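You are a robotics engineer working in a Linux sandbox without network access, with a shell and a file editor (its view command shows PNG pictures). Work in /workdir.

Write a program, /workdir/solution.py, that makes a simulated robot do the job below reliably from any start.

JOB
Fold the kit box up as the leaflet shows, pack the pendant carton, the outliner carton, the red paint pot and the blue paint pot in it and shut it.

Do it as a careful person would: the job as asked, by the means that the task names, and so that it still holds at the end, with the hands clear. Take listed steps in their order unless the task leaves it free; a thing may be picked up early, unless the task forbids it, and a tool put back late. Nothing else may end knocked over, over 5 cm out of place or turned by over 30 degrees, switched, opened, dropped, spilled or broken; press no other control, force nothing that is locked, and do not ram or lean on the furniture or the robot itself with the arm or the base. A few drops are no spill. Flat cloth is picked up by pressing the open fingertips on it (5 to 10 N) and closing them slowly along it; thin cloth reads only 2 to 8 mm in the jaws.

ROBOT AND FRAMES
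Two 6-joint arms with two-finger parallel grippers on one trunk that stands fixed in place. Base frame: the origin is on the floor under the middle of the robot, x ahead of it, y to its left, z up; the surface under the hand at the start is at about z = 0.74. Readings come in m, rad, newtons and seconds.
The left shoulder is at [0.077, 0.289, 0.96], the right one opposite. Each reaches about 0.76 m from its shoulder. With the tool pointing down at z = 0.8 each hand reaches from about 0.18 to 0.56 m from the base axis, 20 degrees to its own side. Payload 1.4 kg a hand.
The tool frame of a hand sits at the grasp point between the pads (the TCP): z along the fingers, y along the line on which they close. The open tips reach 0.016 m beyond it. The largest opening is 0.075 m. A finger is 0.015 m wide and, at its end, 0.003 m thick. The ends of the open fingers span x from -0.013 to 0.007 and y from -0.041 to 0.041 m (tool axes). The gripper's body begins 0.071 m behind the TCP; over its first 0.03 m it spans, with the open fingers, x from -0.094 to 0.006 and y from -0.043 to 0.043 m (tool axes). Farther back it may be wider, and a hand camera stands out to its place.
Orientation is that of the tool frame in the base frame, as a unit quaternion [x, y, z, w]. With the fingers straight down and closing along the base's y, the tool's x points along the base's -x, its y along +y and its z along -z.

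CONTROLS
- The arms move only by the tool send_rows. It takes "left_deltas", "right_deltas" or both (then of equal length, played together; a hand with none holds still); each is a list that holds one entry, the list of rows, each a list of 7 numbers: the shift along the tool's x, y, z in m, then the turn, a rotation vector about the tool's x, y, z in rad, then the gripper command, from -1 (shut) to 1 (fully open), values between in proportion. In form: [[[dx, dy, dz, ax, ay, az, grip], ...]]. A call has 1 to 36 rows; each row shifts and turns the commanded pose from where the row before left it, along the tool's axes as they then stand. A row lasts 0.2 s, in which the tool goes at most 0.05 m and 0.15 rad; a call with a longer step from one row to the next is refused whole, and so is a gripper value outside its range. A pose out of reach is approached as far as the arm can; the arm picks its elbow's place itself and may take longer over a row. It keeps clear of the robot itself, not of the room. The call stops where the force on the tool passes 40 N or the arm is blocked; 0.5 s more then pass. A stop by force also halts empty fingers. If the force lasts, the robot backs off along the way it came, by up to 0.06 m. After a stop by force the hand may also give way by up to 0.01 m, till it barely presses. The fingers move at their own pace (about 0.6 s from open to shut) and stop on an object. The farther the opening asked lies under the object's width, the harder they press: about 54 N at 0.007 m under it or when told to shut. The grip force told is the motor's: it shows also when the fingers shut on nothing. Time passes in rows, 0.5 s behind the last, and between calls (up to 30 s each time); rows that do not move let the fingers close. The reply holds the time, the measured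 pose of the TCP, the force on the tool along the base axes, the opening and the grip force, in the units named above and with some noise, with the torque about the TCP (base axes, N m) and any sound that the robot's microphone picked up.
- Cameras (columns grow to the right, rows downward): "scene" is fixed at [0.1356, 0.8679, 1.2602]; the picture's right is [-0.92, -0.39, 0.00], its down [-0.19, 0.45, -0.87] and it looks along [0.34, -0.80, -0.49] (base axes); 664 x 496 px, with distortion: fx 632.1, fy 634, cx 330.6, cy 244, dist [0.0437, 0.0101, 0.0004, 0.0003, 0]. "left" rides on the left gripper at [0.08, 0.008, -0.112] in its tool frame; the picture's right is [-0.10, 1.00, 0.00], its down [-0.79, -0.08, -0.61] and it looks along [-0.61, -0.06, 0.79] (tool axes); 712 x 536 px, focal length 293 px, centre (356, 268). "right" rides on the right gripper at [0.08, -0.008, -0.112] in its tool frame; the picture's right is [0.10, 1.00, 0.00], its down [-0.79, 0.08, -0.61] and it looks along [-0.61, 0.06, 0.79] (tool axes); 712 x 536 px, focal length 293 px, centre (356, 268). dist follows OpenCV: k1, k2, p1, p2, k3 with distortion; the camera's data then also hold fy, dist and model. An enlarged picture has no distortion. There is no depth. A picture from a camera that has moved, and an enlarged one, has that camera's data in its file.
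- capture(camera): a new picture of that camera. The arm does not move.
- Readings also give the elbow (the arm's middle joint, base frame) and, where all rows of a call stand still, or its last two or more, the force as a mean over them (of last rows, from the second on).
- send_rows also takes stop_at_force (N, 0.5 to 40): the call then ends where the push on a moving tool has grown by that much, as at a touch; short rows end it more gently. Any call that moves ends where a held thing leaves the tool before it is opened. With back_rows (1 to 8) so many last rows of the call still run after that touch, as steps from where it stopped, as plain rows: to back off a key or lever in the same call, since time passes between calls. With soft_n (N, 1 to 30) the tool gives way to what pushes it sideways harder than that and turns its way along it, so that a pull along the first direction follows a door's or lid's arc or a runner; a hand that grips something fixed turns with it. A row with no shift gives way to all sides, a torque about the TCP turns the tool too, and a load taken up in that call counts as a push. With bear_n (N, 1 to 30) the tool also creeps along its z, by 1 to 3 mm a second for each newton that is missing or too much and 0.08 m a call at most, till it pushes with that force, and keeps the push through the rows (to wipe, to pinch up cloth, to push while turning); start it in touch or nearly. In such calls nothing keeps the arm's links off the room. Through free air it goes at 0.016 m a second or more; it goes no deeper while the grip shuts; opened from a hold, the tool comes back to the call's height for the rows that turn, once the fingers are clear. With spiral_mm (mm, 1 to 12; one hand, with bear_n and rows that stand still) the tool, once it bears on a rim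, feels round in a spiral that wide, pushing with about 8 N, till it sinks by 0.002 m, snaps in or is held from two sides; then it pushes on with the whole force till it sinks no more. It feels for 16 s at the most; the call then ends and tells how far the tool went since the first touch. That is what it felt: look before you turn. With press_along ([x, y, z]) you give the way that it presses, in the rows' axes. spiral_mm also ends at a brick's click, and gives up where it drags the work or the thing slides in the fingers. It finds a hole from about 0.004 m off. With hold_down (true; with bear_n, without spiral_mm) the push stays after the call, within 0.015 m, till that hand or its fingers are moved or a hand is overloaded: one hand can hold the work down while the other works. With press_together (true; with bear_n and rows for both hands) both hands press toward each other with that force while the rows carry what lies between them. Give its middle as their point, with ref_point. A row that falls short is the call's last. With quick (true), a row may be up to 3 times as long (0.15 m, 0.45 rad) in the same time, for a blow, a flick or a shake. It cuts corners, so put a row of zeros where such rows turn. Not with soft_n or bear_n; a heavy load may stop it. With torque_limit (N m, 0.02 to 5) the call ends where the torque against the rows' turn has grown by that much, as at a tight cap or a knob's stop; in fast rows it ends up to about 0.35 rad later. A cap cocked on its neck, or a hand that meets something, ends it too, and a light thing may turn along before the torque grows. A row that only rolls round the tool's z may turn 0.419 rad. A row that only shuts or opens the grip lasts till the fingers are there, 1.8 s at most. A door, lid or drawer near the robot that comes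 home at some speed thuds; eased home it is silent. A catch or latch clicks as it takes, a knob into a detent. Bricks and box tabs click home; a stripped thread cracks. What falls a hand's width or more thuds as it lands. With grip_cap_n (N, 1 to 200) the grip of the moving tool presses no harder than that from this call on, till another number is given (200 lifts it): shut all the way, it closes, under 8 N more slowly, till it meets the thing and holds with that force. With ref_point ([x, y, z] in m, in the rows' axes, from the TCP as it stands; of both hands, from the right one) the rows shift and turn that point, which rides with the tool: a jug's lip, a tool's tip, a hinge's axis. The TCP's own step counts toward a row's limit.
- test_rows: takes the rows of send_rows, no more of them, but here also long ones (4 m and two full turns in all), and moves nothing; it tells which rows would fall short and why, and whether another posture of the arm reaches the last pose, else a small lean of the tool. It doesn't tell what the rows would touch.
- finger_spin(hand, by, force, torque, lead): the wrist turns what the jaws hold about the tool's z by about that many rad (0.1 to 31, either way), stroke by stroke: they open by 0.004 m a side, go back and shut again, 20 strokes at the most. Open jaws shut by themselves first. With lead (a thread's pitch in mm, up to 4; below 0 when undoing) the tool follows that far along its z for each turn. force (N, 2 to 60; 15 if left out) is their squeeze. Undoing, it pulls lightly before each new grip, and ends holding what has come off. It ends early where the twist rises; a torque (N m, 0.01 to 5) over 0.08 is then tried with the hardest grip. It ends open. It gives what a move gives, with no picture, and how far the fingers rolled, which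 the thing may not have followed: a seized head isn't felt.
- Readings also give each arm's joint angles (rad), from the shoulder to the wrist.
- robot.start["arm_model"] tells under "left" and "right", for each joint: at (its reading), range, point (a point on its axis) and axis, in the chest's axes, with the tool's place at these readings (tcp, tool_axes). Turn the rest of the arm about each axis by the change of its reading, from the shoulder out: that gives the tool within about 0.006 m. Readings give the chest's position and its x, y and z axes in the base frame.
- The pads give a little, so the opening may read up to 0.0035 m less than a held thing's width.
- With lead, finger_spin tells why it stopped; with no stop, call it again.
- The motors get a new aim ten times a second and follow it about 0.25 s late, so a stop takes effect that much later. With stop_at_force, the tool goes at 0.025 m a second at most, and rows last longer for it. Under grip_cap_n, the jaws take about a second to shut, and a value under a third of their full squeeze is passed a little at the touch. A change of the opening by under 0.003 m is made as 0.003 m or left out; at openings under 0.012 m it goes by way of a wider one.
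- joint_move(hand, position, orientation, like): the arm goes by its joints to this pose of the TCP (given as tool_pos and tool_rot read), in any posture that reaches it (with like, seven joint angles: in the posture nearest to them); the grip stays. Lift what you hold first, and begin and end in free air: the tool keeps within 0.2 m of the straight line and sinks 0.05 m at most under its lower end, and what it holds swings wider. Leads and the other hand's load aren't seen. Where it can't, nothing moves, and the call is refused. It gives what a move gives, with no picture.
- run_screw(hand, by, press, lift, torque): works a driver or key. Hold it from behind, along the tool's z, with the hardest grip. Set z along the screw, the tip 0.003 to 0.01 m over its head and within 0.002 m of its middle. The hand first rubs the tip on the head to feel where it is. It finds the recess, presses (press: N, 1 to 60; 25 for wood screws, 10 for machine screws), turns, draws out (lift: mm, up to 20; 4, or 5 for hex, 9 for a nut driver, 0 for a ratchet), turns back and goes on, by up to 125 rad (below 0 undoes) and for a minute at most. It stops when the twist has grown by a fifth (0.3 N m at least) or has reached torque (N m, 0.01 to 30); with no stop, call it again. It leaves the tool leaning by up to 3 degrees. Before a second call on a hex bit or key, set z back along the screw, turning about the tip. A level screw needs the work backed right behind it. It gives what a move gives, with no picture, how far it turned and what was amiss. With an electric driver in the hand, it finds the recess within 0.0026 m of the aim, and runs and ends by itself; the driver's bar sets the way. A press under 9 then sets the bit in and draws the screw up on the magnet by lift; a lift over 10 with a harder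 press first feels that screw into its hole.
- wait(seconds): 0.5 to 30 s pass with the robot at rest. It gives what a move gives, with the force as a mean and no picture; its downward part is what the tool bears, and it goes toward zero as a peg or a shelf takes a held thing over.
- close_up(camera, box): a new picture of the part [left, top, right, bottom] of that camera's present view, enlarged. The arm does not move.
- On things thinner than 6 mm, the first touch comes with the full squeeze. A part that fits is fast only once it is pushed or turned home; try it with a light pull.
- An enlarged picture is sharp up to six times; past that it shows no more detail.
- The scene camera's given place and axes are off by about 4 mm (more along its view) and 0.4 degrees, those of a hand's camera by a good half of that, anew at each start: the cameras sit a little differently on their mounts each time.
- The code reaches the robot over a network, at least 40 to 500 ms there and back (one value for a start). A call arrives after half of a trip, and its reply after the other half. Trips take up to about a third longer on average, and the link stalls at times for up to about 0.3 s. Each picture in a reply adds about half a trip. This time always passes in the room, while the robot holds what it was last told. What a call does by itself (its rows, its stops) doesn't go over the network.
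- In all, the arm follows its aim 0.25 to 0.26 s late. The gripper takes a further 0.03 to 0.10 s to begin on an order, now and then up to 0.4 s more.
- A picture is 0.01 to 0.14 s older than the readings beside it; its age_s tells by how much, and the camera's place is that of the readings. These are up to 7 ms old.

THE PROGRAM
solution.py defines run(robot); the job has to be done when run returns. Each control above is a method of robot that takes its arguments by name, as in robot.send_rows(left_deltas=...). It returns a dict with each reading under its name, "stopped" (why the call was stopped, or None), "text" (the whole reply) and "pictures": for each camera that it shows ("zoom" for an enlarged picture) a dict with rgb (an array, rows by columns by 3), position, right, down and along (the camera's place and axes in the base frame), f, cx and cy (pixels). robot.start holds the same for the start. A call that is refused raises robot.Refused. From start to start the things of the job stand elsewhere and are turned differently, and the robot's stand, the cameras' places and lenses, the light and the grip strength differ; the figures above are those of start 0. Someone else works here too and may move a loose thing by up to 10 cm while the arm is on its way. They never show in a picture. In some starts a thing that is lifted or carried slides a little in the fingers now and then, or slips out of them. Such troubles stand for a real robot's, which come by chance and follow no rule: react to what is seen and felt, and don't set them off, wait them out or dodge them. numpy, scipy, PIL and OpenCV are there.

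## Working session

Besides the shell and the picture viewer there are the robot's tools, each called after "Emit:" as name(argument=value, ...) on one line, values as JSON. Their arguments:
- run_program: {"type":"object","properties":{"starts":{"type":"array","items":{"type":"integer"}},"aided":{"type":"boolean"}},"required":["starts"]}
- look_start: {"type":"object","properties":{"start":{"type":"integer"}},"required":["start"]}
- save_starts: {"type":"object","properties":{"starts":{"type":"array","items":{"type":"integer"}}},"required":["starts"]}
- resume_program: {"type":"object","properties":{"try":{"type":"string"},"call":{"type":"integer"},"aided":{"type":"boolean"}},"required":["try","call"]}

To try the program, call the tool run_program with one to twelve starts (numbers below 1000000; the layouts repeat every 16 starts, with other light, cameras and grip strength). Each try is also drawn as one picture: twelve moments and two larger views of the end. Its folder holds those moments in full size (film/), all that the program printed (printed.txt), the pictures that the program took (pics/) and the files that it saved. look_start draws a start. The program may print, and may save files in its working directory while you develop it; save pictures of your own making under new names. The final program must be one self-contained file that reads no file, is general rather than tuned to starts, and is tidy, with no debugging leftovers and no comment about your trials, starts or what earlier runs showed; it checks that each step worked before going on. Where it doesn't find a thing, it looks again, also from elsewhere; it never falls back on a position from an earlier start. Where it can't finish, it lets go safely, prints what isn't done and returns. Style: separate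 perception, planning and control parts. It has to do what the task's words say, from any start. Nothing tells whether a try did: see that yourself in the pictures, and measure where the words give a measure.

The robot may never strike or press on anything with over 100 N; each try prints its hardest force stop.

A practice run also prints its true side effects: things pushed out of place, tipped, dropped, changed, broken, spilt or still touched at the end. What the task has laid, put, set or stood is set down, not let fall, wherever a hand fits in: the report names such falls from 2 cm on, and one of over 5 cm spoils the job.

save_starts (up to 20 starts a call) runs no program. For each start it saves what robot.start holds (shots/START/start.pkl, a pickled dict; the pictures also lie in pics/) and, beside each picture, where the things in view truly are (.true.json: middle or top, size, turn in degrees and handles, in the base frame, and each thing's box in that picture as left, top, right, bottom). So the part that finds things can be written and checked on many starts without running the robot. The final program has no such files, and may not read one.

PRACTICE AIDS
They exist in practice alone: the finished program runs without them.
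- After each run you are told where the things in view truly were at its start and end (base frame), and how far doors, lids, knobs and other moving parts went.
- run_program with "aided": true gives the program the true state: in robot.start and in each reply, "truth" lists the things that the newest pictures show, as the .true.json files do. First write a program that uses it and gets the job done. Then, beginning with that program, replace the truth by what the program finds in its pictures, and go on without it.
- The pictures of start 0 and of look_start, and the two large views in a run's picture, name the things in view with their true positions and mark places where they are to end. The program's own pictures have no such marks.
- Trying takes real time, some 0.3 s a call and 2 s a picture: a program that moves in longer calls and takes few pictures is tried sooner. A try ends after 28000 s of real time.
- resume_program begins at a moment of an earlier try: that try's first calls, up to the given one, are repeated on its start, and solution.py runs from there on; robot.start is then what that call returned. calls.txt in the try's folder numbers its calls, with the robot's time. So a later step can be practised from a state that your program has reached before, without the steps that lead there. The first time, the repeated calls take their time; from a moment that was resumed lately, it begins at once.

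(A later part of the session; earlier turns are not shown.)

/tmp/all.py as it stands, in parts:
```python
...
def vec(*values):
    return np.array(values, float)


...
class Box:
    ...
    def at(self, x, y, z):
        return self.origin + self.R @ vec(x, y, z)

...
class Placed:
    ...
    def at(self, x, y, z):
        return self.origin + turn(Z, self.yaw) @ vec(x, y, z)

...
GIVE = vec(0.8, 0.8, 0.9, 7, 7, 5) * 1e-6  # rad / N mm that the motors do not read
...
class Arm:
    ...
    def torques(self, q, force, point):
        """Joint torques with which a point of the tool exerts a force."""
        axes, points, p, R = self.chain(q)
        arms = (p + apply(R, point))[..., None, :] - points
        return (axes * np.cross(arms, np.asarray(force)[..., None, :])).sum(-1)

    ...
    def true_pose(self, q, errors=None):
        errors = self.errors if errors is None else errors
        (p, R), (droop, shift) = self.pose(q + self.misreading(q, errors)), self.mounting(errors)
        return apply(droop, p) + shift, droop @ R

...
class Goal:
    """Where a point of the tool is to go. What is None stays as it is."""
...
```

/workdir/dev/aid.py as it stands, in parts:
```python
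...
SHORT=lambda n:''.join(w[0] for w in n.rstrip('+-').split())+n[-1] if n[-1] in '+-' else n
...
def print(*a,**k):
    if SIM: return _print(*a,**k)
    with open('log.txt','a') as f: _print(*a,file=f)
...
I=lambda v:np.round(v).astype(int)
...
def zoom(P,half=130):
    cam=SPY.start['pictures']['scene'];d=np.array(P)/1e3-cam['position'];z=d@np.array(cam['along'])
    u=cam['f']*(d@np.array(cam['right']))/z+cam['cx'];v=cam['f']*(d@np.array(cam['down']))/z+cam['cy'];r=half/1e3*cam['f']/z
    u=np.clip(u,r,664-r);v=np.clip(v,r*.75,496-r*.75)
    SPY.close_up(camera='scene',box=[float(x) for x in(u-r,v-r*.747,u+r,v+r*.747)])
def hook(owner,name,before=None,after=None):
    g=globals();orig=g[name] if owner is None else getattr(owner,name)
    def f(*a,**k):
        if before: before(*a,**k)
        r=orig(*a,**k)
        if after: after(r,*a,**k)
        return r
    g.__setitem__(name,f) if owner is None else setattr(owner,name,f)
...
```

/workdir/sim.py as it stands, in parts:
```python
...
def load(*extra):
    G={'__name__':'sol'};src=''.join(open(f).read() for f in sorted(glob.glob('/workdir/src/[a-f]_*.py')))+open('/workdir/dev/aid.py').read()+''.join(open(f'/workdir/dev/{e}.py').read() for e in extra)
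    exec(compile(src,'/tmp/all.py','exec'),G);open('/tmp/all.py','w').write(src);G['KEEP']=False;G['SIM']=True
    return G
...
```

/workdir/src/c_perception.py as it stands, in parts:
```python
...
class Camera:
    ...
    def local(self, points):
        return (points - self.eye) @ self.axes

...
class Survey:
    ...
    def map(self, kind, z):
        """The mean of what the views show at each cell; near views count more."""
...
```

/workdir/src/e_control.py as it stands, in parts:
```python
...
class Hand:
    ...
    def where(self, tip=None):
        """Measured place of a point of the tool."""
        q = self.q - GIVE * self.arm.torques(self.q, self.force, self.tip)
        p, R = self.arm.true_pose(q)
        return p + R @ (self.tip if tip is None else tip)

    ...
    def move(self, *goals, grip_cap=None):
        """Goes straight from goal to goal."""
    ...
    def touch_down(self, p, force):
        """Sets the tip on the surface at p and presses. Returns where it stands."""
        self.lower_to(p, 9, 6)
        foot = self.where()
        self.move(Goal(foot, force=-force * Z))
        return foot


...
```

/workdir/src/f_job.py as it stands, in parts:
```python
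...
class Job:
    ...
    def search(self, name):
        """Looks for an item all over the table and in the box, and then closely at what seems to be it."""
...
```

```bash
cd /workdir && cat dev/aid.py; cat mk.sh fin.sh; cat t/ed.py
```

```text
# ---- development harness ----
import pickle,time,traceback
np.set_printoptions(precision=1,suppress=True,linewidth=200)
NAMES={'right side':'side+','left side':'side-','right front ear':'front ear+','left front ear':'front ear-','right back ear':'back ear+','left back ear':'back ear-','front wall':'front','wall top':'top','inner wall':'inner','back wall':'back','lid':'lid','right lid wing':'wing+','left lid wing':'wing-','lid flap':'flap'}
SHORT=lambda n:''.join(w[0] for w in n.rstrip('+-').split())+n[-1] if n[-1] in '+-' else n
_print=print
def print(*a,**k):
    if SIM: return _print(*a,**k)
    with open('log.txt','a') as f: _print(*a,file=f)
KEEP=True;VERB=set();WATCH=[];UNTIL=None;SIM=False;NOW=['']
I=lambda v:np.round(v).astype(int)
class Spy:
    "counts calls, keeps truth, pictures and the state for resuming"
    def __init__(s,robot,start=None):
        s.r=robot;s.start=start or robot.start;s.Refused=getattr(robot,'Refused',RuntimeError);s.n=0;s.time=0;s.things={};s.ang={};s.shots=[];s.marks={};s.rig=None;s.eat(robot.start);s.log=[];s.k=0
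    def eat(s,r):
        s.fresh={}
        for t in r.get('truth',[]):
            s.things[t['name']]=t
            if 'now' in t: s.fresh[NAMES[t['name'][8:]]]=t['now']
        s.ang.update(s.fresh)
    def __getattr__(s,k):
        def f(**kw):
            r=getattr(s.r,k)(**kw);s.n+=1;s.time=r.get('time_s',0) or s.time
            if r.get('heard'): print('SOUND',s.n,r['heard'])
            if r.get('stopped'): print('STOP',s.n,r['stopped'][:90])
            if k in('capture','close_up'):
                s.eat(r);pic=dict(list(r['pictures'].values())[0]);pic['rgb']=cv2.imencode('.png',pic['rgb'])[1] if KEEP and k=='capture' and pic['rgb'] is not None else None
                s.shots.append(dict(n=s.n,cam=kw['camera'],pic=pic,truth=r.get('truth'),ang=dict(s.ang),fresh=dict(s.fresh),q={h:x.q for h,x in s.rig.hands.items()},ws={h:x.opening for h,x in s.rig.hands.items()},step=NOW[0]))
            return r
        return f
    def box(s):
        t=s.things['kit box'];return Box(turn(Z,t['yaw']),vec(t['centre'][0]*1e3,t['centre'][1]*1e3,740),{**dict.fromkeys(PANELS,0.),**s.ang})
    def mark(s,name):
        g=s.rig;g.room.misses=();s.marks[name]=dict(n=s.n,task=name,order=s.order,ang=dict(s.ang),things=dict(s.things),room=pickle.dumps(plain(g.room)),tracker=(g.tracker.state,g.tracker.covariance),clicks=g.link.clicks,readings={k:v for k,v in g.link.readings.items() if k[:4] in('left','righ')},hands={h:{k:v for k,v in vars(x).items() if k not in('link','arm')} for h,x in g.hands.items()})
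    def save(s): pickle.dump(dict(shots=s.shots,marks=s.marks,log=s.log,start={**s.start,'pictures':{c:{k:v for k,v in p.items() if k!='rgb'} for c,p in s.start['pictures'].items()}}),open('data.pkl','wb'))
def plain(o):
    if hasattr(o,'__dataclass_fields__'): return ('@',type(o).__name__,{k:plain(v) for k,v in vars(o).items()})
    if isinstance(o,dict): return {k:plain(v) for k,v in o.items()}
    return o
def unplain(o):
    if isinstance(o,tuple) and len(o)==3 and isinstance(o[0],str) and o[0]=='@': return globals()[o[1]](**{k:unplain(v) for k,v in o[2].items()})
    if isinstance(o,dict): return {k:unplain(v) for k,v in o.items()}
    return o
def restore(job,S):
    rig=job.rig;SPY.n=S['n'];SPY.ang=S['ang'];SPY.things=S['things'];vars(rig.room).update(vars(unplain(pickle.loads(S['room']))));rig.tracker.adopt(*S['tracker']);rig.link.clicks=S['clicks']
    for h,d in S['hands'].items(): vars(rig.hands[h]).update(d)
def run(robot):
    global SPY
    S=globals().get('STATE');SPY=Spy(robot,S and S['start']);job=Job(SPY);SPY.rig=job.rig;t0=time.time()
    try:
        if S: restore(job,S);job.rig.link.readings.update(S['readings']);job.rig.link.readings.update(robot.start)
        else: job.take_stock();print('table',I(job.room.table.origin[:2]),job.room.table.yaw,*[n[:3]+str(I(i.origin[:2])) for n,i in job.room.items.items()])
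        tasks=job.tasks();SPY.order=[w for w,_ in tasks]
        if S: tasks.sort(key=lambda t:S['order'].index(t[0]) if t[0] in S['order'] else SPY.order.index(t[0]));tasks=tasks[[w for w,_ in tasks].index(S['task']):];SPY.order=S['order']
        for what,action in tasks:
            SPY.mark(what);NOW[0]=what;print(f'== {what} (call {SPY.n}, t {SPY.time:.0f}, real {time.time()-t0:.0f})')
            if UNTIL and UNTIL in what: break
            job.room.start_afresh();action()
        else: print('DONE')
    except Trouble as e: print('TROUBLE',e)
    except Exception: print(traceback.format_exc())
    try:
        job.rig.withdraw()
        for h in job.rig.hands.values(): job.rig.park(h)
    except Exception as e: print('parking',e)
    print('end call',SPY.n,'t %.0f'%SPY.time)
    if not SIM: SPY.save()
def zoom(P,half=130):
    cam=SPY.start['pictures']['scene'];d=np.array(P)/1e3-cam['position'];z=d@np.array(cam['along'])
    u=cam['f']*(d@np.array(cam['right']))/z+cam['cx'];v=cam['f']*(d@np.array(cam['down']))/z+cam['cy'];r=half/1e3*cam['f']/z
    u=np.clip(u,r,664-r);v=np.clip(v,r*.75,496-r*.75)
    SPY.close_up(camera='scene',box=[float(x) for x in(u-r,v-r*.747,u+r,v+r*.747)])
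def hook(owner,name,before=None,after=None):
    g=globals();orig=g[name] if owner is None else getattr(owner,name)
    def f(*a,**k):
        if before: before(*a,**k)
        r=orig(*a,**k)
        if after: after(r,*a,**k)
        return r
    g.__setitem__(name,f) if owner is None else setattr(owner,name,f)
def desc(R):
    z=-R[:,2];L=exp_rot(np.cross(Z,z)/max(np.linalg.norm(np.cross(Z,z)),1e-9)*np.arccos(np.clip(z[2],-1,1)));Y0=L.T@R@DOWN.T
    return '(%.0f %.0f,%.0f)'%(np.degrees(np.arctan2(Y0[1,0],Y0[0,0])),*np.degrees(np.arcsin(z[:2])))
verb=lambda:any(v in NOW[0] for v in VERB)
def angles(B,names): return ' '.join(f"{SHORT(n)}={B.angles[n]:.0f}"+(f"/{SPY.fresh[n]:.0f}" if n in SPY.fresh else f"/({SPY.ang[n]:.0f})" if n in SPY.ang else '') for n in names)
SHARES=[]
def _see0(T,view,radius=24): SPY.shots[-1].setdefault('see',[]).append(dict(before=(T.state,T.covariance),radius=radius)) if SPY.shots else 0
def _scan(T,views,loose): SPY.shots[-1].setdefault('scan',[]).append(dict(before=(T.state,T.covariance),n=len(views),loose=loose)) if SPY.shots else 0
hook(Tracker,'scan',_scan)
def _see1(r,T,view,*a,**k): SHARES.append('-' if r is None else '%.0f'%(r*100))
hook(Tracker,'see',_see0,_see1)
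def _insp(r,rig,box,creases=()):
    B=rig.room.box;e=B.origin[:2]-SPY.box().origin[:2] if 'kit box' in SPY.things and SPY.fresh else ''
    print('  box',I(B.origin[:2]),I(B.yaw),I(e) if len(e) else '',angles(B,[n for n in CREASES if n in creases or abs(B.angles[n]-SPY.fresh.get(n,B.angles[n]))>5]),'|',*SHARES[-14:]);SHARES.clear()
hook(Rig,'inspect',None,_insp)
hook(Rig,'sight',None,lambda r,*a,**k:SHARES.append(SHARES.pop()+'[%.0f]'%np.linalg.norm(r)) if SHARES else 0)
def _lev(lv,*a): l=lv.lever;print('  lever',l.hand,I(lv.rig.room.box.local(l.foot)[:2]),l.side,l.lean,l.most,'%.2f'%l.score)
hook(Levering,'arrive',_lev)
TR=[]
def _land(lv,roll,inset): n=lv.lever.fold.name;TR[:]=['    %s i%.0f:'%(angles(lv.rig.room.box,[n]).split('=')[1],inset)]
hook(Levering,'land',lambda *a:(PROBE.clear(),_land(*a)))
hook(Levering,'press',None,lambda r,lv,*a,**k:TR.append('%.0f/%.0f/%.0f'%(lv.hand.opening,lv.hand.squeeze,np.linalg.norm(lv.hand.link.readings[lv.hand.name+'_contact_force']))))
def _pr(r,lv,roll,*a,**k):
    if not PROBE: return
    h=lv.hand;t=lv.lever.tip(h.opening);TR[-1]='%.1f'%(h.where(t*(1,-1,1))[2]-h.where(t)[2]-h.opening*sind(roll))
PROBE=[]
hook(Levering,'press',None,_pr);hook(Levering,'probe',lambda *a:PROBE.append(1),lambda r,*a:(PROBE.clear(),TR.append('r%.1f'%r)))
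hook(Levering,'bite',None,lambda r,lv,*a:TR.append('b%.0f/%.0f'%(lv.hand.opening,lv.hand.squeeze)))
hook(Levering,'leave',lambda *a:print(*TR))
hook(Rig,'withdraw',lambda *a:print('    withdraw',*TR) if TR else 0);hook(Levering,'leave',None,lambda *a:TR.clear())
def true_tool(rig,h,names=()):
    "tool pose in the box frame, from a picture"
    T=rig.tracker;keep=T.state,T.covariance;v=rig.view(h);B=T.box().folded({n:SPY.fresh[n] for n in names if n in SPY.fresh});T.expect(B,5,2)
    T.reset(T.ERRORS[h.name][Arm.LOCAL],GIVE*-h.arm.torques(h.q,h.force,h.tip),.02);st,_,met=T.fit(v,T.state,(24,16,10,6,4,3));p,R=h.arm.true_pose(v.q,st[T.ERRORS[h.name]]);B=T.box(st);T.adopt(*keep)
    return B.local(p),B.R.T@R,B,met.mean() if len(met) else 0
def _press(r,lv,roll,*a,**k):
    if not verb(): return
    h=lv.hand;l=lv.lever;names=[n for n in CREASES if n in NOW[0]];p,R,B,m=true_tool(lv.rig,h,names);w=h.opening;out=lv.rig.room.box.R.T@l.out
    a,b=p+R@l.tip(w),p+R@(l.tip(w)*(1,-1,1));f=lv.rig.room.box.local(l.fold.foot(lv.rig.room.box,l.place,0));Rr=h.arm.true_pose(h.q-GIVE*h.arm.torques(h.q,h.force,h.tip))[1]
    print(f'    r{roll:.0f} read {np.degrees(np.arcsin(-l.side*Rr[2,1])):.1f} true {np.degrees(np.arcsin(-l.side*R[2,1])):.1f} w{w:.1f} f{h.squeeze:.1f} anchor out {(a-f)@out:.1f} z {a[2]:.1f} free out {(b-f)@out:.1f} z {b[2]:.1f} slid {(B.origin-lv.rig.room.box.origin)@l.out:.0f} F',I(h.link.readings[h.name+'_contact_force']),'%.0f%%'%(100*m),*['%.0f'%SPY.fresh.get(n,-99) for n in names])
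hook(Levering,'press',None,_press)
def _push(pu,*a): p=pu.plan;print('  push',p.hand,'%.2f'%p.score,desc(p.path[1].R),desc(p.path[len(p.path)//2].R),*(['hold',I(pu.box.local(p.holder.p)[:2]),desc(p.holder.R)] if p.holder else []))
hook(Pushing,'hold_down',_push);hook(Pushing,'stop_with',_push)
def _step(r,pu,goal):
    if not verb(): return
    h=pu.hand;B=pu.box;zoom(h.where()-10*Z,120);W=WATCH or [n for n in CREASES if SPY.fresh.get(n,0)>3]
    print('   ',I(B.local(goal.p)),'e',I(B.local(h.where())-B.local(goal.p+pu.shift)),'F',I(h.pushing()@B.R),'sl',I((pu.slid()@B.R)[:2]),I(B.local(SPY.box().origin)[:2]),' '.join(f"{SHORT(n)}={SPY.fresh[n]:.0f}" for n in W if n in SPY.fresh))
hook(Pushing,'step',None,_step)
hook(None,'slide_box',lambda rig,p:print('  slide',p.hand,'%.2f'%p.score,I(rig.room.box.local(p.path[1].p)),'by',I(p.path[-2].p-p.path[1].p)[:2]))
def _car(c): p=c.plan;print('  carry',p.item.name[:4],p.hand,'%.2f'%p.score,I(p.item.origin[:2]),desc(p.goal(p.item).R),'->',I(p.target.origin),desc(p.goal(p.target).R))
hook(Carrying,'run',_car)
def _item(r,view,item,*a):
    t=SPY.things.get(item.name);print('    seen',r and (I(r.origin-item.origin)[:2],I(r.yaw-item.yaw)),'w%.1f'%view.opening,*(['true',I(np.array(t['centre'])*1e3-item.origin-item.size[2]/2*Z),t['tilt']] if t else []))
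hook(None,'measure_item',None,_item)
def _sq(r,la,cap):
    if not verb(): return
    h,o=la.hand,la.holder;B=la.box;zoom(B.at(0,-78,40),110);F=lambda x:I(-np.array(x.link.readings[x.name+'_contact_force'])@B.R)
    print('    cap',cap,'w%.1f S%.0f'%(h.opening,h.squeeze),'pin',I(B.local(h.where())),F(h),'oth',np.round(B.local(o.where()),1),I(o.force[2]),I(o.pushing()@B.R),F(o),'lag',I(np.linalg.norm(o.arm.pose(o.command)[0]-o.arm.pose(o.q)[0])),'box',I(B.local(SPY.box().origin)[:2]),' '.join(f"{SHORT(n)}={SPY.fresh[n]:.0f}" for n in('front','top','inner','side+','side-') if n in SPY.fresh))
hook(Latching,'squeeze',None,_sq);hook(Latching,'pinch',None,lambda r,la:_sq(r,la,'pinched'))
hook(Latching,'press_home',lambda la:print('    press',desc(la.press.R)))
hook(None,'pull_item',lambda rig,p,it:print('  pull',it.name[:4],p.hand,'%.2f'%p.score,I(it.origin[:2]),desc(p.path[0].R),'->',I(p.path[2].p[:2])))
def _mf(r,v,B): print('    flap %.0f'%r,'edge',I(np.array(flap_edge(B.folded({'flap':r})))))
hook(None,'measure_flap',None,_mf)
def _meas(r,cl,ang): r=cl.rig.room.box;print('    ajar',I(cl.box.local(r.origin)[:2]),I(r.origin[:2]-SPY.box().origin[:2]),angles(r,['back','lid','flap']),'edge',I(np.array(flap_edge(r))),SHARES[-1])
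hook(Closing,'measure',None,_meas)
def _sw(r,h,*a):
    if np.abs(h.lag()).max()>.025: print('    lag',h.name,np.round(h.lag()*1e3))
hook(Hand,'swing',None,_sw);hook(Hand,'regain',lambda h:print('    regain',h.name,np.round(h.lag()*1e3)))
# ---- drop experiment
DROPS=0;SEED=0;SPAN=(4,32);DROP=dict(left=None,count={},rng=None,name='')
def _taken(r,c):
    DROP['rng']=DROP['rng'] or np.random.default_rng(SEED);n=r.name
    if DROP['count'].get(n,0)<DROPS: DROP['count'][n]=DROP['count'].get(n,0)+1;DROP.update(left=int(DROP['rng'].integers(*SPAN)),name=n,c=c)
hook(Carrying,'take',None,_taken)
_call=Link.call
def _dropping(link,control,**kw):
    if DROP['left'] is not None and control=='send_rows' and DROP['c'].hand.name+'_deltas' in kw:
        h=DROP['c'].hand;rows=kw[h.name+'_deltas'][0];k=DROP['left']
        if k<len(rows):
            p,R=h.arm.pose(h.command)
            for row in rows[:k+1]: p=p+R@np.array(row[:3])*1e3;R=R@exp_rot(np.array(row[3:6]))
            print('  DROP',DROP['name'][:4],'at',I(SPY.rig.room.box.local(p+R@PADS)));DROP['left']=None
            rows+=[[0]*6+[-1] for _ in range(min(max(k+7-len(rows),0),36-len(rows)))]
            for row in rows[k:k+2]: row[6]=min(2*(h.opening+7)/75-1,1)
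        else: DROP['left']-=len(rows)
    return _call(link,control,**kw)
Link.call=_dropping
def _where(name):
    t=SPY.things[name];B=SPY.rig.room.box;return '%s true %s tilt %s yaw %s'%(name[:4],I(B.local(np.array(t['centre'])*1e3)),t['tilt'],t['yaw'])
_search=Job.search
def _searching(job,name):
    try: r=_search(job,name);print('  FOUND',_where(name),'as',I(job.room.box.local(r.origin)),I(r.size),'shot',len(SPY.shots));return r
    except Trouble: print('  LOST',_where(name),'shot',len(SPY.shots));raise
Job.search=_searching
_pack=Job.pack
def _packing(job,name):
    try: _pack(job,name);DROP['left']=None;print('  PACKED',_where(name))
    except Trouble as e:
        if not DROPS: raise
        print('  FAILED',e,_where(name));DROP['left']=None
Job.pack=_packing
# ---- tumbling experiment
def tumble(job,name,rng,angle):
    rig,room=job.rig,job.room;item=room.items[name]
    for room.attempt in rng.integers(3,99,4):
        plan=plan_transfer(job.arms,room,rig.parked_spheres(),item,[item],[0.])
        if plan.score>0: break
    else: return print('  no grasp',name)
    c=Carrying(rig,plan);item=c.take();h=c.hand;g=plan.goal(item,90);h.move(g)
    n=600;axes=turn(Z,rng.uniform(0,360,n))@X;ang=np.radians(angle+rng.uniform(-15,5,n));z=rng.uniform(35,90,n)
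    P=vec(*g.p[:2],TABLE)+z[:,None]*Z;ok=np.ones(n)
    for s in (.25,.5,.75,1):
        R=exp_rot(axes*ang[:,None]*s)@g.R;ok=np.minimum(ok,ease(h.arm,room,g.p+(P-g.p)*s,R,PADS,plan.width+10,working=False,others=rig.other(h).spheres()))
    k=np.argmax(np.minimum(ok,.5)-z/1000)
    if ok[k]<.3: print('  no tumble',name);h.move(plan.goal(item,2))
    else: h.move(Goal(P[k],R[k],PADS,speed=10));print('  tumble',name[:4],I(np.degrees(ang[k])),I(z[k]))
    h.move(Goal(grip=plan.width+14),Goal(),Goal());h.move(Goal(g.p+20*Z,g.R,PADS,speed=12));rig.view(h)
    t=SPY.things[name];room.items[name]=replace(item,origin=vec(*np.array(t['centre'][:2])*1e3,TABLE))
def tumbling(job):
    rng=np.random.default_rng(SEED+int(job.room.box.origin[0]*10))
    def one(name):
        try: tumble(job,name,rng,rng.choice([85,110,130]))
        except Trouble as e: job.recover(e)
    def look():
        print('  survey from',len(SPY.shots));job.rig.survey()
        for n,i in job.room.items.items(): job.rig.view_from_above(vec(*np.array(SPY.things[n]['centre'][:2])*1e3,TABLE));print('  ',_where(n),'shot',len(SPY.shots)-1)
    return [('tumbling '+i.name,partial(one,i.name)) for i in ITEMS]+[('looking',look)]
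# ---- seating of the tabs
def _td(r,h,p,*a,**k):
    if 'latching' in NOW[0]: print('    touch',h.name,'aim',np.round(SPY.rig.room.box.local(p),1),'got',np.round(SPY.rig.room.box.local(r),1))
hook(Hand,'touch_down',None,_td)
#!/bin/bash
# mk.sh 'python overrides' [run task] : build a dev solution.py; with run+task, embed that state for resume_program
cd /workdir; cat src/[a-f]_*.py dev/aid.py > solution.py
python3 - "$2" "$3" >> solution.py <<'E'
import sys,pickle,base64,glob
if sys.argv[1]:
    d=glob.glob(f'/workdir/runs/{sys.argv[1]}*')[0];D=pickle.load(open(d+'/data.pkl','rb'));k=[k for k in D['marks'] if sys.argv[2] in k][0];S={**D['marks'][k],'start':D['start']}
    print("STATE=__import__('pickle').loads(__import__('base64').b64decode(%r))"%base64.b64encode(pickle.dumps(S)))
    print('resume',d.split('/')[-1],k,'call',S['n'],file=sys.stderr)
E
echo "$1" >> solution.py; python3 -c "import ast;ast.parse(open('solution.py').read())"
#!/bin/bash
# builds the final solution.py
cd /workdir; python3 - <<'P'
import glob,ast,re,collections
s='\n\n\n'.join(open(f).read().strip('\n') for f in sorted(glob.glob('src/[a-f]_*.py')))+'\n'
open('solution.py','w').write(s);T=ast.parse(s)
words=collections.Counter(re.findall(r'[A-Za-z_]\w*',s))
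for n in ast.walk(T):
    names=[n.name] if isinstance(n,(ast.FunctionDef,ast.ClassDef)) else [n.id] if isinstance(n,ast.Name) and isinstance(n.ctx,ast.Store) else [n.attr] if isinstance(n,ast.Attribute) and isinstance(n.ctx,ast.Store) else [a.asname or a.name for a in n.names] if isinstance(n,(ast.Import,ast.ImportFrom)) else [n.arg] if isinstance(n,ast.arg) else []
    for k in names:
        if words[k]<2 and k!='run' and not k.startswith('__'): print('unused',k,n.lineno)
for f in ast.walk(T):
    if isinstance(f,ast.FunctionDef):
        loads={n.id for n in ast.walk(f) if isinstance(n,ast.Name) and isinstance(n.ctx,ast.Load)}
        for n in ast.walk(f):
            k=n.id if isinstance(n,ast.Name) and isinstance(n.ctx,ast.Store) else n.arg if isinstance(n,ast.arg) else None
            if k and k not in loads and k not in('_','self'): print('unused local',f.name,k,n.lineno)
import builtins
defined={n.id for n in ast.walk(T) if isinstance(n,ast.Name) and isinstance(n.ctx,ast.Store)}|{n.name for n in ast.walk(T) if isinstance(n,(ast.FunctionDef,ast.ClassDef,ast.ExceptHandler))}|{n.arg for n in ast.walk(T) if isinstance(n,ast.arg)}|{(a.asname or a.name) for n in ast.walk(T) if isinstance(n,(ast.Import,ast.ImportFrom)) for a in n.names}|set(dir(builtins))
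for n in ast.walk(T):
    if isinstance(n,ast.Name) and n.id not in defined: print('UNDEFINED',n.id,n.lineno)
L=s.split('\n');print(len(L),'lines; longest',max(map(len,L)),'over 130:',sum(len(l)>130 for l in L),'over 120:',sum(len(l)>120 for l in L))
P
def sub(f,a,b):
    s=open(f).read();assert s.count(a)==1,(f,a,s.count(a));open(f,'w').write(s.replace(a,b))
def between(f,a,b,new):
    s=open(f).read();i=s.index(a);j=s.index(b,i) if b else len(s);open(f,'w').write(s[:i]+new+s[j:])
B,C,D,E,F=('/workdir/src/'+n for n in('b_models.py','c_perception.py','d_planning.py','e_control.py','f_job.py'))
AID='/workdir/dev/aid.py'
```

```bash
cd /workdir && grep -l "    press" runs/*/log.txt | tail -60 | while read f; do d=$(dirname $f); echo "$d $(grep '    press' $f | tr -d '\n') $(grep 'touch' $f | tail -1)"; done; ls runs/078_start76; cat runs/078_start76/log.txt | tail -30
```

```text
runs/053_start0     press (80 10,5)    press (80 10,10)    press (80 10,5)    press (80 10,5) 
runs/054_start2     press (70 5,-5) 
runs/054_start4     press (60 5,5) 
runs/054_start9     press (80 10,5)    press (80 10,5) 
runs/055_start0     press (90 10,5) 
runs/055_start1     press (80 10,10) 
runs/055_start10     press (70 10,5) 
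runs/055_start11     press (90 10,10) 
runs/055_start15     press (80 10,5) 
runs/055_start2     press (80 10,-5) 
runs/055_start3     press (70 10,-0) 
runs/055_start4     press (80 10,10) 
runs/055_start6     press (70 5,-0) 
runs/055_start8     press (-70 10,-0) 
runs/055_start9     press (80 10,5) 
runs/057_start11     press (90 10,10) 
runs/057_start12     press (80 10,5) 
runs/057_start13     press (70 10,-0)    press (70 10,-0)    press (80 10,5)    press (80 10,5)    press (90 10,5)    press (90 10,10) 
runs/057_start14     press (70 10,-0) 
runs/057_start15     press (80 10,5) 
runs/057_start17     press (60 10,10)    press (60 5,5) 
runs/057_start19     press (70 10,-0) 
runs/057_start2     press (70 5,-5) 
runs/057_start5     press (70 10,-0) 
runs/057_start7     press (80 10,10) 
runs/057_start8     press (-70 10,-0) 
runs/063_start10     press (70 5,-0) 
runs/063_start16     press (90 10,10) 
runs/063_start18     press (70 5,-5) 
runs/063_start19     press (70 10,-0) 
runs/063_start20     press (60 5,5) 
runs/063_start21     press (70 10,-0) 
runs/063_start22     press (70 5,-0) 
runs/063_start23     press (80 10,10) 
runs/063_start25     press (60 10,5) 
runs/063_start26     press (80 10,5) 
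runs/063_start27     press (90 10,10) 
runs/064_start28     press (80 10,10) 
runs/064_start29     press (70 10,-0) 
runs/064_start30     press (70 10,-0) 
runs/064_start31     press (80 10,10) 
runs/064_start32     press (60 5,5) 
runs/064_start33     press (60 5,5) 
runs/064_start34     press (70 5,-5) 
runs/064_start35     press (70 10,-0) 
runs/064_start36     press (70 5,5) 
runs/064_start37     press (70 10,-0) 
runs/064_start38     press (70 10,-0) 
runs/064_start40     press (-60 10,-5) 
runs/065_start30     press (70 10,-0) 
runs/066_start30     press (70 10,-0) 
runs/078_start69     press (80 10,-5)     touch left aim [ 56.  -74.5  59.5] got [ 54.2 -75.2  59.4]
runs/078_start76     press (80 10,10)     touch left aim [ 56.  -74.5  59.5] got [ 56.8 -74.8  59.6]
calls.txt
data.pkl
film
film.png
log.txt
pics
printed.txt
solution.py
  push left 0.76 (75 -20,-0) (75 -0,-0) hold [  0 -40] (30 -0,-18)
  box [374  44] 0 [0 0] be-=94/92 | 97[2] 98[2] 95 90 95 88 86 96 88 96
== folding the front ear+ (call 348, t 854, real 517)
  push right 0.57 (-60 10,-10) (-60 -0,-0) hold [  0 108] (30 -0,-0)
  box [373  42] 0 [-1 -2] fe+=87/86 | 91[1] 99[0] 96 94
== folding the front ear- (call 386, t 942, real 572)
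  push right 0.63 (105 -10,-10) (30 -0,-0) hold [  0 108] (30 -0,-0)
  box [377  47] 1 [ 1 -1] fe-=53/54 | 92[2] 97[2] 92 96
  push right 0.68 (-45 -10,-10) (-45 -0,-0) hold [ 35 108] (60 -0,-0)
  box [377  46] 1 [ 1 -2] fe-=91/92 | 98[1] 98[1] 97 98
== raising the front wall (call 454, t 1109, real 687)
  push right 0.51 (-9 -35,-25) (3 -35,6) hold [ 0 25] (-90 17,34)
STOP 464 stopped in row 3 (right hand): the force on the tool passed its limit at 40 N (the reading
Trying again: the right arm did not get through: stopped in row 3 (right hand): the force on the tool passed its limit at 40 N (the readings are from after the stop); the commanded pose is now the measured one
    regain right [15. -0. -7. -4. 14. 22.]
  box [376  47] 1 [1 0] front=-0/-0 inner=37/38 | 89[2] 99[2] 99 95
  push right 0.50 (-9 -35,-25) (3 -35,6) hold [ 0 25] (-90 17,34)
    regain left [  55.   66.   95. -107.  182.   10.]
  box [376  47] 1 [ 0 -1] front=39/(0) inner=45/42 be+=94/89 | 89[1] 100[2] 98 93
== latching the front wall (call 505, t 1219, real 755)
  slide left 1.00 [-79   0  32] by [-1 61]
  box [374 123] 14 [ 0 -1] be+=95/89 | 95[1] 95 98
  push right 0.94 (10 -17,-23) (10 -17,-23) hold [  0 108] (30 -0,-0)
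    touch left aim [  0. 108.   3.] got [  0.5 108.9   3.5]
    press (80 10,10)
    touch left aim [ 56.  -74.5  59.5] got [ 56.8 -74.8  59.6]
SOUND 553 click, click
  box [377 122] 14 [ 2 -2] front=89/90 | 92[1] 94[2] 95 93 93
== lifting the wing+ (call 565, t 1350, real 841)
end call 566 t 1354
```

```bash
cd /workdir && cat > t/q80.py <<'E'
import glob,pickle,re,numpy as np
for f in sorted(glob.glob('/workdir/runs/0[5-7]*/log.txt')):
    s=open(f).read()
    m=re.findall(r'    press \((-?\d+) (-?\d+),(-?\d+)\)',s)
    if not m: continue
    try: D=pickle.load(open(f.replace('log.txt','data.pkl'),'rb'))
    except Exception: continue
    tops=[(sh['step'][:12],sh['fresh'].get('top')) for sh in D['shots'] if sh['fresh'].get('top') is not None and sh['fresh'].get('front',0)>80]
    i=s.rfind('    press (');b=re.search(r'  box \[.*?\] (-?\d+)',s[i:])
    yaw=np.radians(int(b[1])) if b else 0
    y,lx,ly=map(int,m[-1]);inward=-lx*np.sin(yaw)+ly*np.cos(yaw)
    print(f.split('/')[-2],m[-1],'yaw',b and b[1],'in %.0f'%inward,[round(t[1]) for t in tops[:1]+tops[-1:]])
E
python3 t/q80.py
```

```text
053_start0 ('80', '10', '5') yaw None in 5 [4, 79]
054_start2 ('70', '5', '-5') yaw 12 in -6 [4, 78]
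054_start4 ('60', '5', '5') yaw 0 in 5 [5, 2]
054_start9 ('80', '10', '5') yaw 19 in 1 [4, 76]
055_start0 ('90', '10', '5') yaw 25 in 0 [5, 84]
055_start1 ('80', '10', '10') yaw 13 in 7 [5, 77]
055_start10 ('70', '10', '5') yaw 13 in 3 [3, 83]
055_start11 ('90', '10', '10') yaw 25 in 5 [4, 80]
055_start15 ('80', '10', '5') yaw 14 in 2 [4, 84]
055_start2 ('80', '10', '-5') yaw 14 in -7 [3, 79]
055_start3 ('70', '10', '-0') yaw 14 in -2 [4, 77]
055_start4 ('80', '10', '10') yaw 13 in 7 [4, 87]
055_start6 ('70', '5', '-0') yaw 0 in 0 [5, 88]
055_start8 ('-70', '10', '-0') yaw 167 in -2 [4, 83]
055_start9 ('80', '10', '5') yaw 14 in 2 [5, 78]
057_start11 ('90', '10', '10') yaw 25 in 5 [60, 79]
057_start12 ('80', '10', '5') yaw 13 in 3 [59, 81]
057_start13 ('90', '10', '10') yaw 13 in 7 [60, 89]
057_start14 ('70', '10', '-0') yaw 14 in -2 [59, 77]
057_start15 ('80', '10', '5') yaw 13 in 3 [60, 85]
057_start17 ('60', '5', '5') yaw 0 in 5 [60, 86]
057_start19 ('70', '10', '-0') yaw 13 in -2 [58, 82]
057_start2 ('70', '5', '-5') yaw 12 in -6 [59, 85]
057_start5 ('70', '10', '-0') yaw 14 in -2 [57, 78]
057_start7 ('80', '10', '10') yaw 13 in 7 [60, 79]
057_start8 ('-70', '10', '-0') yaw 166 in -2 [59, 86]
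063_start10 ('70', '5', '-0') yaw 12 in -1 [60, 78]
063_start16 ('90', '10', '10') yaw 26 in 5 [24, 88]
063_start18 ('70', '5', '-5') yaw 14 in -6 [57, 78]
063_start19 ('70', '10', '-0') yaw 14 in -2 [58, 90]
063_start20 ('60', '5', '5') yaw -1 in 5 [58, 86]
063_start21 ('70', '10', '-0') yaw 13 in -2 [59, 82]
063_start22 ('70', '5', '-0') yaw 0 in 0 [60, 86]
063_start23 ('80', '10', '10') yaw 13 in 7 [38, 82]
063_start25 ('60', '10', '5') yaw 1 in 5 [60, 79]
063_start26 ('80', '10', '5') yaw 13 in 3 [60, 78]
063_start27 ('90', '10', '10') yaw 26 in 5 [58, 79]
064_start28 ('80', '10', '10') yaw 14 in 7 [59, 84]
064_start29 ('70', '10', '-0') yaw 12 in -2 [59, 82]
064_start30 ('70', '10', '-0') yaw 14 in -2 [58, 77]
064_start31 ('80', '10', '10') yaw 13 in 7 [60, 78]
064_start32 ('60', '5', '5') yaw 0 in 5 [59, 88]
064_start33 ('60', '5', '5') yaw 0 in 5 [59, 85]
064_start34 ('70', '5', '-5') yaw 13 in -6 [59, 84]
064_start35 ('70', '10', '-0') yaw 14 in -2 [59, 86]
064_start36 ('70', '5', '5') yaw 0 in 5 [59, 87]
064_start37 ('70', '10', '-0') yaw 14 in -2 [60, 77]
064_start38 ('70', '10', '-0') yaw 13 in -2 [60, 86]
064_start40 ('-60', '10', '-5') yaw 180 in 5 [60, 78]
065_start30 ('70', '10', '-0') yaw 14 in -2 [5, 79]
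066_start30 ('70', '10', '-0') yaw 14 in -2 [4, 88]
078_start69 ('80', '10', '-5') yaw 14 in -7 [59, 82]
078_start76 ('80', '10', '10') yaw 14 in 7 [59, 89]
```

```bash
cd /workdir && cat runs/077_start76/printed.txt; grep -n -i "click" runs/077_start76/calls.txt | head; sed -n 1,3p runs/077_start76/calls.txt; diff <(sed -n '/def press_home/,/def run/p' bak/069/solution.py | head -30) <(sed -n '/def press_home/,/def run/p' bak/076/solution.py | head -30); ls runs/077_start76/pics | grep png | tr '\n' ' ' | cut -c1-1800
```

```text
Trying again: the right arm did not get through: stopped in row 2 (left hand): the arm was blocked; the commanded pose is now the measured one
Trying again: the box is not where it was
Trying again: an arm did not hold still: stopped (right hand): the force on the tool passed its limit at 40 N (the readings are from after the stop); the commanded pose is now the measured one
Trying again: the box is not where it was
Trying again: the lid is not to be seen as it should be
Trying again: the box is not where it was
Trying again: the box is not where it was
Trying again: the box is not to be seen as it should be
Trying again: the box is not where it was
Trying again: the box is not where it was
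Stopped: shutting the lid did not work. Not done: shutting the lid.
1 2.6 s send_rows
2 4.5 s send_rows
3 4.6 s capture
000_left.png 000_right.png 000_scene.png 003_right.png 006_right.png 008_right.png 013_left.png 015_left.png 018_left.png 020_left.png 025_right.png 027_right.png 030_right.png 032_right.png 035_right.png 039_right.png 041_right.png 045_left.png 048_left.png 050_left.png 054_right.png 081_right.png 101_right.png 1024_left.png 1026_left.png 1030_right.png 1036_left.png 1040_left.png 1042_left.png 1044_right.png 1047_right.png 1053_left.png 1061_right.png 1066_right.png 1072_left.png 1074_left.png 1077_left.png 1080_right.png 1087_left.png 1091_left.png 1094_left.png 1096_left.png 1099_left.png 1101_left.png 1103_left.png 1105_left.png 1108_right.png 1110_right.png 1112_right.png 1114_right.png 1116_left.png 1118_left.png 1120_left.png 1123_right.png 1128_left.png 1132_left.png 1134_left.png 1136_left.png 1139_left.png 1142_left.png 1144_left.png 1146_left.png 1149_right.png 1151_right.png 1153_right.png 1155_right.png 1157_left.png 1159_left.png 1161_left.png 1163_right.png 1166_left.png 1169_right.png 1175_left.png 1179_left.png 1181_left.png 1183_left.png 1186_right.png 1192_left.png 1196_left.png 1198_left.png 1201_left.png 120_right.png 122_right.png 125_right.png 127_right.png 148_right.png 150_right.png 155_left.png 176_left.png 194_left.png 209_left.png 211_left.png 213_left.png 216_left.png 234_left.png 237_right.png 239_right.png 258_right.png 262_left.png 268_left.png 271_left.png 274_right.png 296_right.png 311_right.png 327_right.png 329_right.png 331_right.png 335_left.png 341_left.png 343_left.png 345_right.png 353_left.png 371_left.png 374_right.png 376_right.png 384_left.png 403_left.png 406_left.png 408_left.png 416_right.png 442_left.png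 444_left.png 446_left.png 454_right.png 480_right.png 483_left.png 485_left.png 492_right.png 494_left.png 497_left.p
```

```bash
cd /workdir && cat >> dev/aid.py <<'E'
SEAT=False
def _top(la,word):
    B=la.rig.room.box;zoom(B.at(0,-78,40),110);o=la.holder;R=o.arm.true_pose(o.q-GIVE*o.arm.torques(o.q,o.force,o.tip))[1]
    print('   ',word,np.round(B.local(o.where()),1),'z',np.round(B.R.T@R[:,2]*57.3),'F',I(-np.array(o.link.readings[o.name+'_contact_force'])@B.R),' '.join(f"{SHORT(n)}={SPY.fresh[n]:.1f}" for n in('front','top','inner','side+','side-','front ear+','front ear-') if n in SPY.fresh))
def _seat(r,la):
    if not SEAT or not la.latched: return
    o=la.holder;B=la.rig.room.box;_top(la,'after');foot=o.where()
    for d in SEAT:
        p=foot+B.R@vec(0,d,0);o.move(Goal(foot+6*Z));f=o.touch_down(p,6);o.move(*[Goal(f,force=-30*Z)]*8);_top(la,'press %d'%d);o.move(Goal(f));_top(la,'   rest')
hook(Latching,'press_home',None,_seat)
E
./mk.sh 'UNTIL="lifting the wing";VERB={"latchingx"};SEAT=(0,3,6,-3,0)' 064_start37 "latching"
```

```text
resume 064_start37 latching the front wall call 537
```

Emit:
resume_program(try="064_start37", call=537, aided=true)

```text
start 37: the program ran to its end; ended at 1505 s after 107 calls; force stops 0; side effects: none; picture: runs/079_start37/film.png
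truly, at the start (base frame, m): kit box middle [0.489, 0.15, 0.741], turned 12.0 degrees; pendant carton middle [0.624, -0.257, 0.75], turned 83.0 degrees; kit box inside top [0.489, 0.151, 0.743], turned 12.0 degrees; outliner carton middle [0.482, -0.213, 0.75], turned 164.0 degrees; red paint pot middle [0.315, -0.049, 0.752], turned -123.0 degrees; blue paint pot middle [0.298, -0.151, 0.752], turned -107.0 degrees; kit box left side middle [0.388, 0.129, 0.741], turned to -0.0 degrees (shut 90.0, open 0.0); kit box left front ear middle [0.41, 0.023, 0.741], turned to -0.0 degrees (shut 90.0, open 0.0); kit box left back ear middle [0.367, 0.234, 0.741], turned to 0.0 degrees (shut 90.0, open 0.0); kit box front wall middle [0.511, 0.043, 0.741], turned to -0.0 degrees (shut 90.0, open 0.0); kit box wall top middle [0.517, 0.014, 0.741], turned to -0.0 degrees (shut 90.0, open 0.0); kit box back wall middle [0.467, 0.256, 0.741], turned to -0.0 degrees (shut 90.0, open 0.0); kit box inner wall middle [0.523, -0.015, 0.741], turned to -0.0 degrees (shut 90.0, open 0.0); kit box left lid wing middle [0.356, 0.341, 0.741], turned to 0.0 degrees (shut 90.0, open 0.0); kit box lid middle [0.447, 0.356, 0.741], turned to 0.0 degrees (shut 90.0, open 0.0); kit box right side middle [0.59, 0.17, 0.741], turned to -0.0 degrees (shut 90.0, open 0.0)
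truly, at the end (base frame, m): kit box middle [0.37, 0.121, 0.742], turned 14.0 degrees; pendant carton middle [0.624, -0.257, 0.75], turned 83.0 degrees; kit box inside top [0.37, 0.123, 0.743], turned 14.0 degrees; outliner carton middle [0.482, -0.213, 0.75], turned 164.0 degrees; red paint pot middle [0.366, -0.304, 0.752], turned -122.0 degrees; blue paint pot middle [0.29, -0.262, 0.752], turned -107.0 degrees; kit box lid middle [0.32, 0.326, 0.741], turned to 0.0 degrees (shut 90.0, open 0.0); kit box left lid wing middle [0.229, 0.307, 0.742], turned to 0.1 degrees (shut 90.0, open 0.0); kit box lid flap middle [0.296, 0.421, 0.742], turned to 0.0 degrees (shut 90.0, open 0.0); kit box left back ear middle [0.306, 0.182, 0.768], turned to 97.7 degrees (shut 90.0, open 0.0); kit box back wall middle [0.344, 0.226, 0.741], turned to -0.0 degrees (shut 90.0, open 0.0); kit box right lid wing middle [0.408, 0.351, 0.742], turned to 0.1 degrees (shut 90.0, open 0.0); kit box right back ear middle [0.397, 0.209, 0.768], turned to 88.2 degrees (shut 90.0, open 0.0); kit box left side middle [0.296, 0.103, 0.768], turned to 89.7 degrees (shut 90.0, open 0.0); kit box right side middle [0.445, 0.139, 0.768], turned to 89.7 degrees (shut 90.0, open 0.0); kit box wall top middle [0.389, 0.045, 0.794], turned to 92.6 degrees (shut 90.0, open 0.0)
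truly, parts that move: kit box left side turns from 90 (shut) to 0 (open) degrees: -0 at the start, -0 to 135.9 on the way, 89.7 at the end; kit box left front ear turns from 90 (shut) to 0 (open) degrees: -0 at the start, -2.8 to 146.7 on the way, 89.6 at the end; kit box left back ear turns from 90 (shut) to 0 (open) degrees: 0 at the start, -2.8 to 163.6 on the way, 97.7 at the end; kit box front wall turns from 90 (shut) to 0 (open) degrees: -0 at the start, -0.3 to 90.6 on the way, 89.5 at the end; kit box wall top turns from 90 (shut) to 0 (open) degrees: -0 at the start, -0.1 to 93.9 on the way, 92.6 at the end; kit box back wall turns from 90 (shut) to 0 (open) degrees: -0 at the start, -1.2 to 2.8 on the way, -0 at the end; kit box inner wall turns from 90 (shut) to 0 (open) degrees: -0 at the start, -0 to 121.7 on the way, 86.6 at the end; kit box left lid wing turns from 90 (shut) to 0 (open) degrees: 0 at the start, 0 to 0.1 on the way, 0.1 at the end
```

```bash
cd /workdir && cat runs/079_start37/log.txt
```

```text
== latching the front wall (call 537, t 0, real 1)
  push right 0.94 (10 -17,-23) (10 -17,-23) hold [  0 108] (90 -0,-0)
    touch left aim [ -0. 108.   3.] got [  1.4 108.5   3.4]
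STOP 555 stopped in row 3 (right hand): the held thing left the tool; the commanded pose is now the
    press (70 10,-0)
    regain left [ 34. 143.  33.  40.  56.  22.]
    touch left aim [ 56.  -74.5  59.5] got [ 56.8 -74.5  58.9]
SOUND 578 click, click
    after [ 60.9 -75.6  64.1] z [ -9.   3. -57.] F [ 3 -3  2] front=89.5 top=88.1 inner=91.2 s+=89.2 s-=89.2 fe+=89.6 fe-=89.6
    touch left aim [ 60.9 -75.6  64.1] got [ 59.6 -74.4  57.7]
    press 0 [ 60.8 -70.6  53.4] z [-10.   3. -56.] F [ -3   5 -30] front=90.5 top=91.4 inner=89.1 s+=89.4 s-=89.4 fe+=90.0 fe-=90.0
       rest [ 60.  -71.4  57.5] z [-10.   3. -56.] F [ 7 -3 -1] front=89.5 top=90.4 inner=88.8 s+=89.5 s-=89.5 fe+=89.6 fe-=89.6
    touch left aim [ 60.9 -72.6  64.1] got [ 60.5 -72.9  57.7]
    press 3 [ 61.6 -71.8  55.3] z [-10.   3. -56.] F [ -2   3 -28] front=90.5 top=92.1 inner=88.4 s+=89.5 s-=89.5 fe+=90.0 fe-=90.0
       rest [ 61.3 -71.4  57.5] z [-10.   2. -56.] F [ 0 -1 -1] front=89.5 top=91.5 inner=88.2 s+=89.5 s-=89.5 fe+=89.6 fe-=89.6
    touch left aim [ 60.9 -69.6  64.1] got [ 59.8 -69.2  57.5]
    press 6 [ 59.6 -66.7  49.9] z [-11.   3. -56.] F [ -4   4 -31] front=90.5 top=93.9 inner=86.6 s+=89.7 s-=89.7 fe+=90.0 fe-=90.0
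       rest [ 61.4 -67.4  56.1] z [-10.   2. -56.] F [ 3 -1 -4] front=89.5 top=93.8 inner=86.6 s+=89.7 s-=89.7 fe+=89.6 fe-=89.6
    touch left aim [ 60.9 -78.6  64.1] got [ 60.4 -80.1  57.3]
    press -3 [ 59.8 -78.   51.2] z [-11.   3. -56.] F [  2  -2 -29] front=90.5 top=92.6 inner=86.6 s+=89.7 s-=89.7 fe+=90.0 fe-=90.0
       rest [ 60.9 -79.8  57.9] z [-11.   3. -56.] F [ 5 -3 -2] front=89.5 top=92.6 inner=86.6 s+=89.7 s-=89.7 fe+=89.6 fe-=89.6
    touch left aim [ 60.9 -75.6  64.1] got [ 59.3 -73.5  57.2]
    press 0 [ 58.7 -73.2  55. ] z [-10.   2. -56.] F [  0   1 -26] front=90.5 top=93.7 inner=86.6 s+=89.7 s-=89.7 fe+=90.1 fe-=90.1
       rest [ 58.4 -72.8  58. ] z [-10.   2. -56.] F [0 0 0] front=89.8 top=92.6 inner=86.6 s+=89.7 s-=89.7 fe+=89.6 fe-=89.6
    regain right [ -2.  -4. -16.  21.  -8.  -5.]
  box [374 123] 14 [4 2] front=87/90 top=86/93 inner=94/87 | 92[1] 96[3] 87 88 90 45 82 97 98
== lifting the wing+ (call 643, t 1499, real 126)
end call 644 t 1505
```

```bash
cd /workdir && ./mk.sh 'UNTIL="lifting the wing";VERB={"latchingx"};SEAT=(0,4,8)' 078_start69 "latching"
```

```text
resume 078_start69 latching the front wall call 573
```

Emit:
resume_program(try="078_start69", call=573, aided=true)

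```text
start 69: the program ran to its end; ended at 1612 s after 92 calls; force stops 0; side effects: none; picture: runs/080_start69/film.png
truly, at the start (base frame, m): kit box middle [0.489, 0.15, 0.741], turned 12.0 degrees; pendant carton middle [0.624, -0.257, 0.75], turned 83.0 degrees; kit box inside top [0.489, 0.151, 0.743], turned 12.0 degrees; outliner carton middle [0.482, -0.213, 0.75], turned 164.0 degrees; red paint pot middle [0.315, -0.049, 0.752], turned -123.0 degrees; blue paint pot middle [0.298, -0.151, 0.752], turned -107.0 degrees; kit box left side middle [0.388, 0.129, 0.741], turned to -0.0 degrees (shut 90.0, open 0.0); kit box left front ear middle [0.41, 0.023, 0.741], turned to -0.0 degrees (shut 90.0, open 0.0); kit box left back ear middle [0.367, 0.234, 0.741], turned to 0.0 degrees (shut 90.0, open 0.0); kit box front wall middle [0.511, 0.043, 0.741], turned to -0.0 degrees (shut 90.0, open 0.0); kit box wall top middle [0.517, 0.014, 0.741], turned to -0.0 degrees (shut 90.0, open 0.0); kit box inner wall middle [0.523, -0.015, 0.741], turned to -0.0 degrees (shut 90.0, open 0.0); kit box back wall middle [0.467, 0.256, 0.741], turned to -0.0 degrees (shut 90.0, open 0.0); kit box left lid wing middle [0.356, 0.341, 0.741], turned to 0.0 degrees (shut 90.0, open 0.0); kit box right side middle [0.59, 0.17, 0.741], turned to -0.0 degrees (shut 90.0, open 0.0); kit box right front ear middle [0.612, 0.065, 0.741], turned to -0.0 degrees (shut 90.0, open 0.0)
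truly, at the end (base frame, m): kit box middle [0.371, 0.123, 0.741], turned 14.0 degrees; pendant carton middle [0.624, -0.257, 0.75], turned 83.0 degrees; kit box inside top [0.371, 0.125, 0.743], turned 14.0 degrees; outliner carton middle [0.482, -0.213, 0.75], turned 164.0 degrees; red paint pot middle [0.372, -0.299, 0.752], turned -123.0 degrees; blue paint pot middle [0.289, -0.263, 0.752], turned -106.0 degrees; kit box lid middle [0.319, 0.328, 0.742], turned to -0.1 degrees (shut 90.0, open 0.0); kit box left lid wing middle [0.228, 0.308, 0.742], turned to 0.2 degrees (shut 90.0, open 0.0); kit box lid flap middle [0.294, 0.423, 0.742], turned to 0.0 degrees (shut 90.0, open 0.0); kit box left back ear middle [0.307, 0.184, 0.768], turned to 97.0 degrees (shut 90.0, open 0.0); kit box back wall middle [0.345, 0.228, 0.742], turned to 0.1 degrees (shut 90.0, open 0.0); kit box right lid wing middle [0.408, 0.354, 0.742], turned to 1.3 degrees (shut 90.0, open 0.0); kit box right back ear middle [0.398, 0.212, 0.769], turned to 88.8 degrees (shut 90.0, open 0.0); kit box left side middle [0.297, 0.104, 0.768], turned to 89.2 degrees (shut 90.0, open 0.0); kit box right side middle [0.446, 0.143, 0.768], turned to 89.0 degrees (shut 90.0, open 0.0); kit box wall top middle [0.391, 0.047, 0.795], turned to 88.4 degrees (shut 90.0, open 0.0)
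truly, parts that move: kit box left side turns from 90 (shut) to 0 (open) degrees: -0 at the start, -0 to 136.2 on the way, 89.2 at the end; kit box left front ear turns from 90 (shut) to 0 (open) degrees: -0 at the start, -3.3 to 156.7 on the way, 89.6 at the end; kit box left back ear turns from 90 (shut) to 0 (open) degrees: 0 at the start, -3.3 to 162.5 on the way, 97 at the end; kit box front wall turns from 90 (shut) to 0 (open) degrees: -0 at the start, -0.4 to 91.5 on the way, 89.5 at the end; kit box wall top turns from 90 (shut) to 0 (open) degrees: -0 at the start, -0.1 to 89.7 on the way, 88.4 at the end; kit box inner wall turns from 90 (shut) to 0 (open) degrees: -0 at the start, -0 to 123.6 on the way, 90.8 at the end; kit box back wall turns from 90 (shut) to 0 (open) degrees: -0 at the start, -1.3 to 3 on the way, 0.1 at the end; kit box left lid wing turns from 90 (shut) to 0 (open) degrees: 0 at the start, 0 to 0.3 on the way, 0.2 at the end
```

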